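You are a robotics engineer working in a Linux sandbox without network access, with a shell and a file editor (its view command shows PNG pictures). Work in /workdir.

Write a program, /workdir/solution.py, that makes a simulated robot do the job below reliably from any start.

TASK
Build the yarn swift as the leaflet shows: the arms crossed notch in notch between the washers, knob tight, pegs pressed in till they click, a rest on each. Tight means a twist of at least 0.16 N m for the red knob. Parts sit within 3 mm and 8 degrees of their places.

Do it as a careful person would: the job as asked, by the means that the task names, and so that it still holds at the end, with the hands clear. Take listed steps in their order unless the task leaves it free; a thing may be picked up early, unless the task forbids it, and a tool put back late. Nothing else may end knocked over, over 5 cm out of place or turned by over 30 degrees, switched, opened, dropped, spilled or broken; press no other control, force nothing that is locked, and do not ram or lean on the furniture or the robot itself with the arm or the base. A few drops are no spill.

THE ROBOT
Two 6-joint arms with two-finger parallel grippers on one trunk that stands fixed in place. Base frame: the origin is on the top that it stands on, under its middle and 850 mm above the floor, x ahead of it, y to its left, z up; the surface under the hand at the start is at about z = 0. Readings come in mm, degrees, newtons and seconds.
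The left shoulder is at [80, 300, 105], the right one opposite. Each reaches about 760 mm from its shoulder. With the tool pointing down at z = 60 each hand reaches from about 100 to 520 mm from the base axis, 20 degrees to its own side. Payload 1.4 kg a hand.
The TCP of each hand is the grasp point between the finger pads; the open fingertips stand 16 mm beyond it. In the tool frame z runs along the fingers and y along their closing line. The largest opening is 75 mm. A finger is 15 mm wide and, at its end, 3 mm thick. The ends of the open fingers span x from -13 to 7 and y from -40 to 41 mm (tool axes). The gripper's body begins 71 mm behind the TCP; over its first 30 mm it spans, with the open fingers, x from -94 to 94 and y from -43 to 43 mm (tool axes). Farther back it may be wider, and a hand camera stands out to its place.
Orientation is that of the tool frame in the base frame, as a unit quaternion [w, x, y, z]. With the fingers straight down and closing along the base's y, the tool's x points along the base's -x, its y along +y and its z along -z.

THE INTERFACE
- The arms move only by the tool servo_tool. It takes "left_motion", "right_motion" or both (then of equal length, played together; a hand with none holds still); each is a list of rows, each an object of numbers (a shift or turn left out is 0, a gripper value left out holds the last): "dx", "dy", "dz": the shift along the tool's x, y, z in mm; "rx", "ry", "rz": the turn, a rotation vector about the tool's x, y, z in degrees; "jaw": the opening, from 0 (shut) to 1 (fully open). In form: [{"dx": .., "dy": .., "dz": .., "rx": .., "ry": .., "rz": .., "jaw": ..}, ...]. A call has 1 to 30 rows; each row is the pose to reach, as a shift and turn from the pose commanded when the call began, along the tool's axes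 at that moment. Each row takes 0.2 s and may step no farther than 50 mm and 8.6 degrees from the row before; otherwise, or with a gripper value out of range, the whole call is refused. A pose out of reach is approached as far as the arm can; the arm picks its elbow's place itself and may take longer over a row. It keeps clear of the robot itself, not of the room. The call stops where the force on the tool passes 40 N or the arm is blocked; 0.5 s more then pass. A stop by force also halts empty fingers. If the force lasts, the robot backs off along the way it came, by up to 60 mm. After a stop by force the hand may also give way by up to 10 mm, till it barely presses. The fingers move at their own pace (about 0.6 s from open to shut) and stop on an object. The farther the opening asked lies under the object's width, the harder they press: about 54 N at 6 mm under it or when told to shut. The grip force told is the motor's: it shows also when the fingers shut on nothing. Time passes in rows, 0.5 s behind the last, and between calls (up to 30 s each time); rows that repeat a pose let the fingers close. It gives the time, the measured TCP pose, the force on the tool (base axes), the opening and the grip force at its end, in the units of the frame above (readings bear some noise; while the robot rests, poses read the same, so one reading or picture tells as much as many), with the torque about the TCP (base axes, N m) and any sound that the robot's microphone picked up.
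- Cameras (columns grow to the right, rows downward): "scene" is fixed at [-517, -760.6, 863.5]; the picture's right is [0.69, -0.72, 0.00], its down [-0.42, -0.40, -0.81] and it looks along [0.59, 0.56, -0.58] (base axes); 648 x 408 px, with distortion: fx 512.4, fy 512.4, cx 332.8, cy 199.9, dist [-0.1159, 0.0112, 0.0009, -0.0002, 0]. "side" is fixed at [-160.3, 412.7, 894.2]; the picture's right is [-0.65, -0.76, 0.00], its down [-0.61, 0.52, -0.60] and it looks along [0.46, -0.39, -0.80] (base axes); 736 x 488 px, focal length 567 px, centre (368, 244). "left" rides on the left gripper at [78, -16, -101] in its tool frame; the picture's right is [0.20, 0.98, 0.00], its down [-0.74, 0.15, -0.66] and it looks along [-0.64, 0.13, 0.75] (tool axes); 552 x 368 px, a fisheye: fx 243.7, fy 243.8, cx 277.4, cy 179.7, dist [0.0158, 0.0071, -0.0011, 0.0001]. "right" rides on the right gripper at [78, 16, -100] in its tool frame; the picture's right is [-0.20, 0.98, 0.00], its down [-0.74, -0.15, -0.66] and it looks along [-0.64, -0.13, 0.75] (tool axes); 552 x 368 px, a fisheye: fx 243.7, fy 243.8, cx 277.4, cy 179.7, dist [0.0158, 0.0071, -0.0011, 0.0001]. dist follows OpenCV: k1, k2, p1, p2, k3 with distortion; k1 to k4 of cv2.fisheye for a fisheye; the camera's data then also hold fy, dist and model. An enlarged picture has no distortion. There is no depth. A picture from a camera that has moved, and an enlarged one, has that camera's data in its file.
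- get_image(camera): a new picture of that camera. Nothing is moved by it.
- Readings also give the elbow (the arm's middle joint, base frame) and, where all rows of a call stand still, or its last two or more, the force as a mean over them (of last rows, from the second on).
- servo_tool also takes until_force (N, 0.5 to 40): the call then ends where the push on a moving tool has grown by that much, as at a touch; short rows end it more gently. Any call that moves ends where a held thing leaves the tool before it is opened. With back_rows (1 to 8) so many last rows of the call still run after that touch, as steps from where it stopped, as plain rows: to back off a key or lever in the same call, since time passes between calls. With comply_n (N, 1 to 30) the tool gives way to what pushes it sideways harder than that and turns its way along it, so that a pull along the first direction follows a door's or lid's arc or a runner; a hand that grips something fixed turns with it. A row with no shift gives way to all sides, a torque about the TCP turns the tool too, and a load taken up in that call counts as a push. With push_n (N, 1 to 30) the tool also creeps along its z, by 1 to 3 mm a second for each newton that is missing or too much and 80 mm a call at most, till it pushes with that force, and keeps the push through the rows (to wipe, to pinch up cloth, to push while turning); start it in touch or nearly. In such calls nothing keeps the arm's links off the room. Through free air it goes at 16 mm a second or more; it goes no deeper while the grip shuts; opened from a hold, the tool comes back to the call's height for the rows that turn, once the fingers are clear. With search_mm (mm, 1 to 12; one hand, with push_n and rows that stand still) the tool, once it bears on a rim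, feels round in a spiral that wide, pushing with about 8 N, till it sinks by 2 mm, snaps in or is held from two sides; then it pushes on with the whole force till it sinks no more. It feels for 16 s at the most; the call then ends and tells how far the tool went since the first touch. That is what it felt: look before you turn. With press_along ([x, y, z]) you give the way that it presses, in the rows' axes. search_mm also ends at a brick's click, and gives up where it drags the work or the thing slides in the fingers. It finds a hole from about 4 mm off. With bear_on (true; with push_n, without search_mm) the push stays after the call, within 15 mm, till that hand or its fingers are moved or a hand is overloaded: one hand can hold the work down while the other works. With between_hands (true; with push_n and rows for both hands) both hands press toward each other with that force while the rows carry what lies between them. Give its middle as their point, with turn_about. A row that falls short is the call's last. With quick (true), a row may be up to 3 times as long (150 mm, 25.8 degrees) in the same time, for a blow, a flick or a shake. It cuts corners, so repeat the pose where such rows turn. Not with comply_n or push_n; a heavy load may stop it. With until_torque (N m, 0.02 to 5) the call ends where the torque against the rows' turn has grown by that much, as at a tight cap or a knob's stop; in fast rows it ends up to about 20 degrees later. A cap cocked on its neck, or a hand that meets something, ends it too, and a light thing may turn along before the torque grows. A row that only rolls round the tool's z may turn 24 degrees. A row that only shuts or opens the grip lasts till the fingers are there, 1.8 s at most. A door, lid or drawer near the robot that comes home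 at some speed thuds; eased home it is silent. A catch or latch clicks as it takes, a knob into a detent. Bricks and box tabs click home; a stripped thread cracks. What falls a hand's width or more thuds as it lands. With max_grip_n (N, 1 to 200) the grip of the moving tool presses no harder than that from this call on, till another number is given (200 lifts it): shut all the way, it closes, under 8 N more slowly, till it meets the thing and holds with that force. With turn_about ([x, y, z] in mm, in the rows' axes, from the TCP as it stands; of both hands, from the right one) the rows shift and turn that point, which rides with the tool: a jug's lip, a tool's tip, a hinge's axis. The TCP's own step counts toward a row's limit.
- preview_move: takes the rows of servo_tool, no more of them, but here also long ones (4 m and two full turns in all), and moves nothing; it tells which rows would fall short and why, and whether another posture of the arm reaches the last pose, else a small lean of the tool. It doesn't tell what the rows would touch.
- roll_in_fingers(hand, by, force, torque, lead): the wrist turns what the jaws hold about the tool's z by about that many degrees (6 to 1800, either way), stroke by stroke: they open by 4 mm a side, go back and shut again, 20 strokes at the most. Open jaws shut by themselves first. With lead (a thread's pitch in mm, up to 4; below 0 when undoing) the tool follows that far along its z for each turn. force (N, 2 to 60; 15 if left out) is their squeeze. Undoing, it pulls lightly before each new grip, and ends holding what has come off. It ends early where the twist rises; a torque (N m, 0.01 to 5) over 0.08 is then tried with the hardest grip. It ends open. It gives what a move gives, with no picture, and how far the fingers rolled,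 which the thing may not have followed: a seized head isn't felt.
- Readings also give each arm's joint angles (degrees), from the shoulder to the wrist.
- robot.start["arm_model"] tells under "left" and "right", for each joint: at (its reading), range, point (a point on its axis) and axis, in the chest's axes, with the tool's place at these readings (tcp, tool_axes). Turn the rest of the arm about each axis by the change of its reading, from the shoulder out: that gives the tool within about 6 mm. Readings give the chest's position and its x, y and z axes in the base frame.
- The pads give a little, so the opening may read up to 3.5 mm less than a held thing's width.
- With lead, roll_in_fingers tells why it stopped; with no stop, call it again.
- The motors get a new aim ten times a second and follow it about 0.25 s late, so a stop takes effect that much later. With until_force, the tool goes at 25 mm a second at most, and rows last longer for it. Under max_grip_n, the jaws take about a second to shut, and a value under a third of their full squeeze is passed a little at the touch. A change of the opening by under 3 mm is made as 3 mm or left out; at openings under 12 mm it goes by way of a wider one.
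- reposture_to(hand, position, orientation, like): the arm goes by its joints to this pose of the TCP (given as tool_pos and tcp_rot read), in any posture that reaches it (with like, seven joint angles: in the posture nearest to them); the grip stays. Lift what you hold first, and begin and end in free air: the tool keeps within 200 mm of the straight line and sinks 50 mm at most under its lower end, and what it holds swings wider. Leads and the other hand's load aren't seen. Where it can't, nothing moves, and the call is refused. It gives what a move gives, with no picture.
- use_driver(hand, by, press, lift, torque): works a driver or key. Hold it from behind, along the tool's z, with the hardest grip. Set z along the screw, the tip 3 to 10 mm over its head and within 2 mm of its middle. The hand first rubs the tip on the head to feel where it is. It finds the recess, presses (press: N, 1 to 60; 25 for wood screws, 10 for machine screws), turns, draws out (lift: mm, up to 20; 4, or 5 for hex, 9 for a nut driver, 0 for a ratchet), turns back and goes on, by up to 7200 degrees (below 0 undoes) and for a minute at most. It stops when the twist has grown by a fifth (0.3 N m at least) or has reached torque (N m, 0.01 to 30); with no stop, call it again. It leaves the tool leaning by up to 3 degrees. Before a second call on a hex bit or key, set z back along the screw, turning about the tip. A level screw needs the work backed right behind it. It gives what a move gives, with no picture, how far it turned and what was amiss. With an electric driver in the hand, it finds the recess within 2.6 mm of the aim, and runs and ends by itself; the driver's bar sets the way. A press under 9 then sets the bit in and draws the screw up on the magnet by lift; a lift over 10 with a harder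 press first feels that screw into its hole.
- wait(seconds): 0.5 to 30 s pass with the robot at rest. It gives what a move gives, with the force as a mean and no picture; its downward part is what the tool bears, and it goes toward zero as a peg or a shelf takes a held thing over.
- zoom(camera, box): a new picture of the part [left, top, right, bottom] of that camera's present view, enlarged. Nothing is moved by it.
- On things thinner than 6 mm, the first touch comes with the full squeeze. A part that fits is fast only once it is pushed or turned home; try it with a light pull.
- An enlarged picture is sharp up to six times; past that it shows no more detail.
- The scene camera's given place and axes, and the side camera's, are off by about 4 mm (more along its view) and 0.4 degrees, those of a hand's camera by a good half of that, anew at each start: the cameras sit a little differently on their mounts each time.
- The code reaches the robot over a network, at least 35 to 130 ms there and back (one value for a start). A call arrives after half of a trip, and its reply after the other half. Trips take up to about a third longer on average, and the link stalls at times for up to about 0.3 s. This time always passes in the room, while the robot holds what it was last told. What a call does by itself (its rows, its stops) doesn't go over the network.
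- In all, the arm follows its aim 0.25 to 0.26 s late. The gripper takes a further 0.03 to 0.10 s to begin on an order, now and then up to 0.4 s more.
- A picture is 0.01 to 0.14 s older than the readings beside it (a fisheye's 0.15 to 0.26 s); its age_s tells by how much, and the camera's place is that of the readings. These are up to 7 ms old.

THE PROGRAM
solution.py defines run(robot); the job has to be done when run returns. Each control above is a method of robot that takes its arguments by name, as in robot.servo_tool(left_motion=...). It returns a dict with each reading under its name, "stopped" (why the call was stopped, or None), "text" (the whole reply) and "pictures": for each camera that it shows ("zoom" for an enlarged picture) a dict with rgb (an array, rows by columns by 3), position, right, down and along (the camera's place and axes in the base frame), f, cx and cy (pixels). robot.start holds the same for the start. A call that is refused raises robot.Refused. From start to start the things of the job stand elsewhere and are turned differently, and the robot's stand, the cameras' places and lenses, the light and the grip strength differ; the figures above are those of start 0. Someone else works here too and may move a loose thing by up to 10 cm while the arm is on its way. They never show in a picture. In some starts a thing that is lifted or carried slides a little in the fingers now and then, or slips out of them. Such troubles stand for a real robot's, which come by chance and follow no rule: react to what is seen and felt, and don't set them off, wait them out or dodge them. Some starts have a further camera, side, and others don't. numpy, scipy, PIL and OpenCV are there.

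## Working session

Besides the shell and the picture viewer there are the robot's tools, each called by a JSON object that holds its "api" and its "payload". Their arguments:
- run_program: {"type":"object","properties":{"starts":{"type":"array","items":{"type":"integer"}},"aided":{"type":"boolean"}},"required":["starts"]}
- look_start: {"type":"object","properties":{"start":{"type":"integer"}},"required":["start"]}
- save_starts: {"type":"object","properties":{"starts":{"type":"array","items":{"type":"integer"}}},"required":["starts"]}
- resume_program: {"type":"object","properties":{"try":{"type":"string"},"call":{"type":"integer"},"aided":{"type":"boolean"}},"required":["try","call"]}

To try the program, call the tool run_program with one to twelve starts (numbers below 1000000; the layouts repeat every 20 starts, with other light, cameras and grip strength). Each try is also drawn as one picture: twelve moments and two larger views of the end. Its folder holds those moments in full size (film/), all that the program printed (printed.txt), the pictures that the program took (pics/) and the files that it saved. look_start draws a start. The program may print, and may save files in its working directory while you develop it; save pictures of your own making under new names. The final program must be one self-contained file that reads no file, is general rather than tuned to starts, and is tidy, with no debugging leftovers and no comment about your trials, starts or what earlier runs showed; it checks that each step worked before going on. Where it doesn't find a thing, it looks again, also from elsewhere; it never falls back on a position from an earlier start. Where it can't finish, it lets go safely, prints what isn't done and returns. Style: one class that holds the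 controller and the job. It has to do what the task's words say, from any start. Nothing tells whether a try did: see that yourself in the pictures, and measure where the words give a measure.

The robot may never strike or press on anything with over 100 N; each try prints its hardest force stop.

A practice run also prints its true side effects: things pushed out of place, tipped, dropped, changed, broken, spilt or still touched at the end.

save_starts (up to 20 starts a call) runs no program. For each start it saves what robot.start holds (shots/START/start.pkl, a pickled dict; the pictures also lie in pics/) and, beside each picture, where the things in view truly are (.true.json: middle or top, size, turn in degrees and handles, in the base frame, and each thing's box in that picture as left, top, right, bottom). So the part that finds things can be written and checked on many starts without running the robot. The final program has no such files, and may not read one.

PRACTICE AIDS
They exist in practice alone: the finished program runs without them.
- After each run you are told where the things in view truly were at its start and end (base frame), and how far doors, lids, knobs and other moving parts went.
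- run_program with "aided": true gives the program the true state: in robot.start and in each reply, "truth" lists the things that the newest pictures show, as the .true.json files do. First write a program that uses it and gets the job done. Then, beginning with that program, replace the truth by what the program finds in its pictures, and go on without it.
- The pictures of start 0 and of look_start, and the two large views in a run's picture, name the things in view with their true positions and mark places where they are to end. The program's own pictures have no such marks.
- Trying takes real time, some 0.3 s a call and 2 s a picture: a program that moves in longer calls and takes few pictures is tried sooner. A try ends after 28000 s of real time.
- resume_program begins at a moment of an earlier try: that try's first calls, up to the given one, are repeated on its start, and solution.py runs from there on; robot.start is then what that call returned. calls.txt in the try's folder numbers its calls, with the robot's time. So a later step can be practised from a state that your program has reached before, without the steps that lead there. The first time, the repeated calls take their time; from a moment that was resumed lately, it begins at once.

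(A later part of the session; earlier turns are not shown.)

{"api": "run_program", "payload": {"starts": [35,29,31,3,28,32]}}

```text
start 35: the program ran to its end; ended at 2445 s after 1193 calls; force stops 0; side effects: none; picture: runs/030_start35/film.png
truly, at the start (base frame, mm): swift base middle [283.0, -34.0, 50.0], turned 1.0 degrees; dark swift arm middle [320.0, 285.0, 17.0], turned -90.0 degrees; nylon washer middle [231.0, 332.0, 13.0], turned -5.0 degrees; yarn rest middle [262.0, -226.0, 16.0], turned -89.0 degrees; yarn rest middle [263.0, -290.0, 16.0], turned -89.0 degrees; pale swift arm middle [395.0, 285.0, 17.0], turned -90.0 degrees; nylon washer middle [235.0, 285.0, 13.0], turned -90.0 degrees; yarn rest middle [264.0, -354.0, 16.0], turned -89.0 degrees; yarn rest middle [265.0, -418.0, 16.0], turned -89.0 degrees; swift peg middle [342.0, -225.0, 67.0], turned -89.0 degrees; swift peg middle [343.0, -289.0, 67.0], turned -89.0 degrees; swift peg middle [344.0, -353.0, 67.0], turned -89.0 degrees; swift peg middle [345.0, -417.0, 67.0], turned -89.0 degrees; red knob middle [235.0, 195.0, 20.0], turned -90.0 degrees; peg board middle [304.0, -322.0, 14.0], turned -89.0 degrees; arm board middle [305.0, 285.0, 4.0], turned -90.0 degrees
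truly, at the end (base frame, mm): swift base middle [284.0, -34.0, 50.0], turned 1.0 degrees; dark swift arm middle [284.0, -35.0, 68.0], turned -125.0 degrees; nylon washer middle [231.0, 332.0, 13.0], turned -4.0 degrees; yarn rest middle [262.0, -226.0, 16.0], turned -89.0 degrees; yarn rest middle [263.0, -290.0, 16.0], turned -89.0 degrees; pale swift arm middle [397.0, 278.0, 17.0], turned -89.0 degrees; nylon washer middle [284.0, -34.0, 55.0], turned -105.0 degrees; yarn rest middle [264.0, -354.0, 16.0], turned -89.0 degrees; yarn rest middle [265.0, -418.0, 16.0], turned -89.0 degrees; swift peg middle [342.0, -225.0, 67.0], turned -89.0 degrees; swift peg middle [343.0, -289.0, 67.0], turned -89.0 degrees; swift peg middle [344.0, -353.0, 67.0], turned -89.0 degrees; swift peg middle [345.0, -417.0, 67.0], turned -89.0 degrees; red knob middle [235.0, 195.0, 20.0], turned -90.0 degrees; arm board middle [305.0, 285.0, 4.0], turned -90.0 degrees; peg board middle [304.0, -322.0, 14.0], turned -89.0 degrees
truly, parts that move: label printer power switch turns from -7 (shut) to 7 (open) degrees: -7 at the start, -7 to -7 on the way, -7 at the end; eyelet press ram slides from 0 (shut) to 22 (open) mm: -0 at the start, -0 to -0 on the way, -0 at the end
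Stopped: the step "pale arm" keeps failing. Not done: pale arm, washer, knob, tighten, peg, peg, peg, peg, rest, rest, rest, rest.
calls 1193 steps 8 real 5337

start 29: the program ran to its end; ended at 665 s after 330 calls; force stops 0; side effects: none; picture: runs/030_start29/film.png
truly, at the start (base frame, mm): swift base middle [285.0, -20.0, 50.0], turned 0.0 degrees; dark swift arm middle [320.0, 285.0, 17.0], turned -90.0 degrees; nylon washer middle [235.0, 375.0, 13.0], turned -90.0 degrees; yarn rest middle [249.0, -231.0, 16.0], turned -88.0 degrees; yarn rest middle [251.0, -295.0, 16.0], turned -88.0 degrees; pale swift arm middle [395.0, 285.0, 17.0], turned -90.0 degrees; nylon washer middle [235.0, 285.0, 13.0], turned -90.0 degrees; yarn rest middle [254.0, -358.0, 16.0], turned -88.0 degrees; yarn rest middle [256.0, -422.0, 16.0], turned -88.0 degrees; swift peg middle [329.0, -227.0, 67.0], turned -88.0 degrees; swift peg middle [331.0, -291.0, 67.0], turned -88.0 degrees; swift peg middle [334.0, -355.0, 67.0], turned -88.0 degrees; swift peg middle [336.0, -419.0, 67.0], turned -88.0 degrees; red knob middle [235.0, 195.0, 20.0], turned -90.0 degrees; arm board middle [305.0, 285.0, 4.0], turned -90.0 degrees; peg board middle [292.0, -325.0, 14.0], turned -88.0 degrees
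truly, at the end (base frame, mm): swift base middle [285.0, -20.0, 50.0], turned 0.0 degrees; dark swift arm middle [285.0, -20.0, 68.0], turned -104.0 degrees; nylon washer middle [235.0, 375.0, 12.0], turned -90.0 degrees; yarn rest middle [249.0, -231.0, 16.0], turned -88.0 degrees; yarn rest middle [251.0, -295.0, 16.0], turned -88.0 degrees; pale swift arm middle [286.0, -20.0, 68.0], turned -15.0 degrees; nylon washer middle [286.0, -20.0, 55.0], turned -175.0 degrees; yarn rest middle [254.0, -358.0, 16.0], turned -88.0 degrees; yarn rest middle [256.0, -422.0, 16.0], turned -88.0 degrees; swift peg middle [329.0, -227.0, 67.0], turned -88.0 degrees; swift peg middle [331.0, -291.0, 67.0], turned -88.0 degrees; swift peg middle [334.0, -355.0, 67.0], turned -88.0 degrees; swift peg middle [336.0, -419.0, 67.0], turned -88.0 degrees; red knob middle [235.0, 195.0, 20.0], turned -90.0 degrees; peg board middle [292.0, -325.0, 14.0], turned -88.0 degrees; eyelet press ram middle [370.0, -530.0, 109.0], slid to -0.0 (shut 0.0, open 22.0)
truly, parts that move: eyelet press ram slides from 0 (shut) to 22 (open) mm: -0 at the start, -0 to -0 on the way, -0 at the end
calls 330 steps 4 real 1634

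start 31: the program ran to its end; ended at 605 s after 315 calls; force stops 0; side effects: none; picture: runs/030_start31/film.png
truly, at the start (base frame, mm): swift base middle [279.0, -22.0, 50.0], turned -3.0 degrees; dark swift arm middle [320.0, 285.0, 17.0], turned -90.0 degrees; nylon washer middle [252.0, 370.0, 13.0], turned -22.0 degrees; yarn rest middle [257.0, -234.0, 16.0], turned -87.0 degrees; yarn rest middle [261.0, -298.0, 16.0], turned -87.0 degrees; pale swift arm middle [395.0, 285.0, 17.0], turned -90.0 degrees; nylon washer middle [235.0, 285.0, 13.0], turned -90.0 degrees; yarn rest middle [264.0, -362.0, 16.0], turned -87.0 degrees; yarn rest middle [268.0, -426.0, 16.0], turned -87.0 degrees; swift peg middle [337.0, -230.0, 67.0], turned -87.0 degrees; swift peg middle [341.0, -294.0, 67.0], turned -87.0 degrees; swift peg middle [344.0, -358.0, 67.0], turned -87.0 degrees; swift peg middle [348.0, -422.0, 67.0], turned -87.0 degrees; red knob middle [235.0, 195.0, 20.0], turned -90.0 degrees; arm board middle [305.0, 285.0, 4.0], turned -90.0 degrees; peg board middle [303.0, -328.0, 14.0], turned -87.0 degrees
truly, at the end (base frame, mm): swift base middle [279.0, -22.0, 50.0], turned -3.0 degrees; dark swift arm middle [280.0, -22.0, 68.0], turned -102.0 degrees; nylon washer middle [252.0, 370.0, 13.0], turned -22.0 degrees; yarn rest middle [257.0, -234.0, 16.0], turned -87.0 degrees; yarn rest middle [261.0, -298.0, 16.0], turned -87.0 degrees; pale swift arm middle [280.0, -22.0, 68.0], turned -12.0 degrees; nylon washer middle [280.0, -22.0, 55.0], turned -173.0 degrees; yarn rest middle [264.0, -362.0, 16.0], turned -87.0 degrees; yarn rest middle [268.0, -426.0, 16.0], turned -87.0 degrees; swift peg middle [337.0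, -230.0, 67.0], turned -87.0 degrees; swift peg middle [341.0, -294.0, 67.0], turned -87.0 degrees; swift peg middle [344.0, -358.0, 67.0], turned -87.0 degrees; swift peg middle [348.0, -422.0, 67.0], turned -87.0 degrees; red knob middle [235.0, 195.0, 20.0], turned -90.0 degrees; peg board middle [303.0, -328.0, 14.0], turned -87.0 degrees; eyelet press ram middle [370.0, -530.0, 109.0], slid to -0.0 (shut 0.0, open 22.0)
truly, parts that move: eyelet press ram slides from 0 (shut) to 22 (open) mm: -0 at the start, -0 to -0 on the way, -0 at the end
calls 315 steps 4 real 1462

start 3: the program ran to its end; ended at 559 s after 299 calls; force stops 0; side effects: none; picture: runs/030_start3/film.png
truly, at the start (base frame, mm): swift base middle [280.0, -25.0, 50.0], turned -2.0 degrees; dark swift arm middle [320.0, 285.0, 17.0], turned -90.0 degrees; nylon washer middle [235.0, 360.0, 13.0], turned 119.0 degrees; yarn rest middle [268.0, -224.0, 16.0], turned -93.0 degrees; yarn rest middle [264.0, -288.0, 16.0], turned -93.0 degrees; pale swift arm middle [395.0, 285.0, 17.0], turned -90.0 degrees; nylon washer middle [235.0, 285.0, 13.0], turned -90.0 degrees; yarn rest middle [261.0, -352.0, 16.0], turned -93.0 degrees; yarn rest middle [257.0, -416.0, 16.0], turned -93.0 degrees; swift peg middle [348.0, -229.0, 67.0], turned -93.0 degrees; swift peg middle [344.0, -293.0, 67.0], turned -93.0 degrees; swift peg middle [340.0, -357.0, 67.0], turned -93.0 degrees; swift peg middle [337.0, -421.0, 67.0], turned -93.0 degrees; red knob middle [235.0, 195.0, 20.0], turned -90.0 degrees; peg board middle [302.0, -323.0, 14.0], turned -93.0 degrees; arm board middle [305.0, 285.0, 4.0], turned -90.0 degrees
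truly, at the end (base frame, mm): swift base middle [281.0, -25.0, 50.0], turned -2.0 degrees; dark swift arm middle [281.0, -25.0, 68.0], turned -107.0 degrees; nylon washer middle [235.0, 360.0, 13.0], turned 119.0 degrees; yarn rest middle [268.0, -224.0, 16.0], turned -93.0 degrees; yarn rest middle [264.0, -288.0, 16.0], turned -93.0 degrees; pale swift arm middle [281.0, -25.0, 68.0], turned -16.0 degrees; nylon washer middle [281.0, -26.0, 55.0], turned -175.0 degrees; yarn rest middle [261.0, -352.0, 16.0], turned -93.0 degrees; yarn rest middle [257.0, -416.0, 16.0], turned -93.0 degrees; swift peg middle [348.0, -229.0, 67.0], turned -93.0 degrees; swift peg middle [344.0, -293.0, 67.0], turned -93.0 degrees; swift peg middle [340.0, -357.0, 67.0], turned -93.0 degrees; swift peg middle [337.0, -421.0, 67.0], turned -93.0 degrees; red knob middle [235.0, 195.0, 20.0], turned -90.0 degrees; peg board middle [302.0, -323.0, 14.0], turned -93.0 degrees; eyelet press ram middle [370.0, -530.0, 109.0], slid to -0.0 (shut 0.0, open 22.0)
truly, parts that move: eyelet press ram slides from 0 (shut) to 22 (open) mm: -0 at the start, -0 to -0 on the way, -0 at the end
calls 299 steps 4 real 1435

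start 28: the program ran to its end; ended at 665 s after 338 calls; force stops 0; side effects: none; picture: runs/030_start28/film.png
truly, at the start (base frame, mm): swift base middle [276.0, -35.0, 50.0], turned -3.0 degrees; dark swift arm middle [320.0, 285.0, 17.0], turned -90.0 degrees; nylon washer middle [235.0, 375.0, 13.0], turned -90.0 degrees; yarn rest middle [265.0, -226.0, 16.0], turned -90.0 degrees; yarn rest middle [265.0, -290.0, 16.0], turned -90.0 degrees; pale swift arm middle [395.0, 285.0, 17.0], turned -90.0 degrees; nylon washer middle [250.0, 274.0, 13.0], turned -161.0 degrees; yarn rest middle [265.0, -354.0, 16.0], turned -90.0 degrees; yarn rest middle [265.0, -418.0, 16.0], turned -90.0 degrees; swift peg middle [345.0, -226.0, 67.0], turned -90.0 degrees; swift peg middle [345.0, -290.0, 67.0], turned -90.0 degrees; swift peg middle [345.0, -354.0, 67.0], turned -90.0 degrees; swift peg middle [345.0, -418.0, 67.0], turned -90.0 degrees; red knob middle [235.0, 195.0, 20.0], turned -90.0 degrees; peg board middle [305.0, -322.0, 14.0], turned -90.0 degrees; arm board middle [305.0, 285.0, 4.0], turned -90.0 degrees
truly, at the end (base frame, mm): swift base middle [277.0, -35.0, 50.0], turned -3.0 degrees; dark swift arm middle [277.0, -34.0, 68.0], turned -102.0 degrees; nylon washer middle [235.0, 375.0, 12.0], turned -90.0 degrees; yarn rest middle [265.0, -226.0, 16.0], turned -90.0 degrees; yarn rest middle [265.0, -290.0, 16.0], turned -90.0 degrees; pale swift arm middle [277.0, -34.0, 68.0], turned -12.0 degrees; nylon washer middle [277.0, -35.0, 55.0], turned 109.0 degrees; yarn rest middle [265.0, -354.0, 16.0], turned -90.0 degrees; yarn rest middle [265.0, -418.0, 16.0], turned -90.0 degrees; swift peg middle [345.0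, -226.0, 67.0], turned -90.0 degrees; swift peg middle [345.0, -290.0, 67.0], turned -90.0 degrees; swift peg middle [345.0, -354.0, 67.0], turned -90.0 degrees; swift peg middle [345.0, -418.0, 67.0], turned -90.0 degrees; red knob middle [235.0, 195.0, 20.0], turned -90.0 degrees; peg board middle [305.0, -322.0, 14.0], turned -90.0 degrees; eyelet press ram middle [370.0, -530.0, 109.0], slid to -0.0 (shut 0.0, open 22.0)
truly, parts that move: eyelet press ram slides from 0 (shut) to 22 (open) mm: -0 at the start, -0 to -0 on the way, -0 at the end
calls 338 steps 6 real 1605

start 32: the program ran to its end; ended at 636 s after 330 calls; force stops 0; side effects: none; picture: runs/030_start32/film.png
truly, at the start (base frame, mm): swift base middle [273.0, -29.0, 50.0], turned 0.0 degrees; dark swift arm middle [320.0, 285.0, 17.0], turned -90.0 degrees; nylon washer middle [239.0, 366.0, 13.0], turned 127.0 degrees; yarn rest middle [265.0, -226.0, 16.0], turned -90.0 degrees; yarn rest middle [265.0, -290.0, 16.0], turned -90.0 degrees; pale swift arm middle [395.0, 285.0, 17.0], turned -90.0 degrees; nylon washer middle [235.0, 285.0, 13.0], turned -90.0 degrees; yarn rest middle [265.0, -354.0, 16.0], turned -90.0 degrees; yarn rest middle [265.0, -418.0, 16.0], turned -90.0 degrees; swift peg middle [345.0, -226.0, 67.0], turned -90.0 degrees; swift peg middle [345.0, -290.0, 67.0], turned -90.0 degrees; swift peg middle [345.0, -354.0, 67.0], turned -90.0 degrees; swift peg middle [345.0, -418.0, 67.0], turned -90.0 degrees; red knob middle [248.0, 198.0, 20.0], turned -116.0 degrees; peg board middle [305.0, -322.0, 14.0], turned -90.0 degrees; arm board middle [305.0, 285.0, 4.0], turned -90.0 degrees
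truly, at the end (base frame, mm): swift base middle [273.0, -29.0, 50.0], turned 0.0 degrees; dark swift arm middle [273.0, -29.0, 68.0], turned -102.0 degrees; nylon washer middle [239.0, 366.0, 13.0], turned 127.0 degrees; yarn rest middle [265.0, -226.0, 16.0], turned -90.0 degrees; yarn rest middle [265.0, -290.0, 16.0], turned -90.0 degrees; pale swift arm middle [273.0, -29.0, 68.0], turned -12.0 degrees; nylon washer middle [273.0, -29.0, 55.0], turned 179.0 degrees; yarn rest middle [265.0, -354.0, 16.0], turned -90.0 degrees; yarn rest middle [265.0, -418.0, 16.0], turned -90.0 degrees; swift peg middle [345.0, -226.0, 67.0], turned -90.0 degrees; swift peg middle [345.0, -290.0, 67.0], turned -90.0 degrees; swift peg middle [345.0, -354.0, 67.0], turned -90.0 degrees; swift peg middle [345.0, -418.0, 67.0], turned -90.0 degrees; red knob middle [248.0, 198.0, 20.0], turned -116.0 degrees; peg board middle [305.0, -322.0, 14.0], turned -90.0 degrees; eyelet press ram middle [370.0, -530.0, 109.0], slid to -0.0 (shut 0.0, open 22.0)
truly, parts that move: eyelet press ram slides from 0 (shut) to 22 (open) mm: -0 at the start, -0 to -0 on the way, -0 at the end
calls 330 steps 4 real 1569
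```

```bash
cd /workdir; for k in 0 1 2 3 4; do echo "strategy $k"; for s in 35 29 31 3 28 32; do echo "  $s: $(grep "^EXP $k" runs/030_start$s/log.txt | cut -d' ' -f3- | tr '\n' '|')"; done; done; python3 dev/sum.py 030 | cut -c1-200
```

```text
strategy 0
  35: False  8>9 10>10 9>9 9 lean 25|False  20>20 10>11 10>13 10 lean 24|
  29: False  19>20 20>17 9>10 9 lean 27|True  lean 25|
  31: False  9>11 10>11 10>11 10 lean 26|True  lean 26|
  3: True  10>7 lean 27|False  19>19 19>19 19>19 19 lean 29|
  28: True  9>9 9>10 9>8 lean 25|True  15>14 7>7 lean 32|
  32: True  19>17 lean 25|False  21>19 12>10 10>9 9 lean 24|
strategy 1
  35: True  lean 26|True  19>24 5>9 lean 26|
  29: False  19>24 19>24 18>22 19 lean 27|False  19>24 20>27 19>25 19 lean 25|
  31: False  19>20 19>22 19>20 19 lean 26|True  9>11 lean 27|
  3: False  19>23 19>22 19>23 11 lean 27|False  10>13 10>12 10>13 10 lean 28|
  28: False tip lean 29|True  9>11 lean 32|
  32: False  18>22 18>23 18>23 18 lean 27|True  8>13 8>13 lean 27|
strategy 2
  35: False  20>20 19>19 19>19 19 lean 25|True  4>2 lean 26|
  29: False  19>19 19>19 19>19 18 lean 26|True  9>7 lean 25|
  31: False  9>10 10>10 9>10 9 lean 25|True  9>10 9>6 lean 26|
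  3: False  19>19 19>19 19>19 19 lean 25|False  18>20 19>20 19>19 19 lean 28|
  28: False  19>19 19>19 19>17 4 lean 28|False  18>19 19>19 19>19 19 lean 29|
  32: False  19>19 19>19 19>18 18 lean 25|False tip lean 25|
strategy 3
  35: True  18>19 5>8 lean 26|False  19>18 18>18 18>24 18 lean 24|
  29: True  9>7 lean 25|True  21>17 9>6 lean 24|
  31: True  18>16 9>5 lean 26|True  9>6 lean 26|
  3: True  9>6 lean 27|True  18>17 lean 29|
  28: False  19>18 17>17 17>19 17 lean 25|False  19>18 18>18 18>20 17 lean 29|
  32: True  9>6 lean 27|True  6>5 lean 27|
strategy 4
  35: True  9>5 lean 25|False  18>19 20>22 18>24 18 lean 26|
  29: False  19>20 20>23 19>23 19 lean 25|True  9>10 10>10 lean 25|
  31: True  8>5 lean 27|False  19>20 20>19 19>23 11 lean 27|
  3: False  20>20 20>21 19>23 11 lean 27|True  18>11 lean 31|
  28: True  9>10 9>7 lean 29|False  18>19 19>18 18>21 17 lean 31|
  32: False  19>17 10>11 10>14 10 lean 25|False  19>19 19>19 19>20 18 lean 27|
start3 |0was wig 54s |1dar 48s |2pal wig wig 444s |3was tw 
start28 |0was wig 58s |1dar 57s |2pal line_up80F fetch80F 11s |3pal spot82F fetch82F 4s |4pal wig wig wig insert318F wig 521s |5was tw 
start29 |0was 52s |1dar wig 58s |2pal wig wig wig insert304F wig wig wig 541s |3was tw 
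start31 |0was wig 62s |1dar wig 67s |2pal 455s |3was tw 
start32 |0was wig wig 64s |1dar wig wig wig insert72F wig wig wig insert90F 128s |2pal wig wig 431s |3was tw 
start35 |0was wig 53s |1dar 52s |2pal wig wig wig insert309F wig wig wig insert331F wig wig wig insert353F wig wig wig insert376F wig wig wig insert395F wig wig wig insert418F put418F put 722s |3pal w
```

```bash
cd /workdir && wc -l src/*.py && cat dev/build.sh
```

```text
  166 src/core.py
  190 src/find.py
  590 src/job.py
  160 src/move.py
  243 src/see.py
 1349 total
#!/bin/bash
# dev/build.sh [final] : concatenates the sources; without "final" the logging patch is appended (stdin: extra code)
cd /workdir
{ cat src/core.py; echo; echo; cat src/see.py; for n in find move job; do echo; cat src/$n.py; done
  if [ "$1" != final ]; then echo; echo; cat dev/log.py; cat; fi; } > solution.py
python3 -m py_compile solution.py
```

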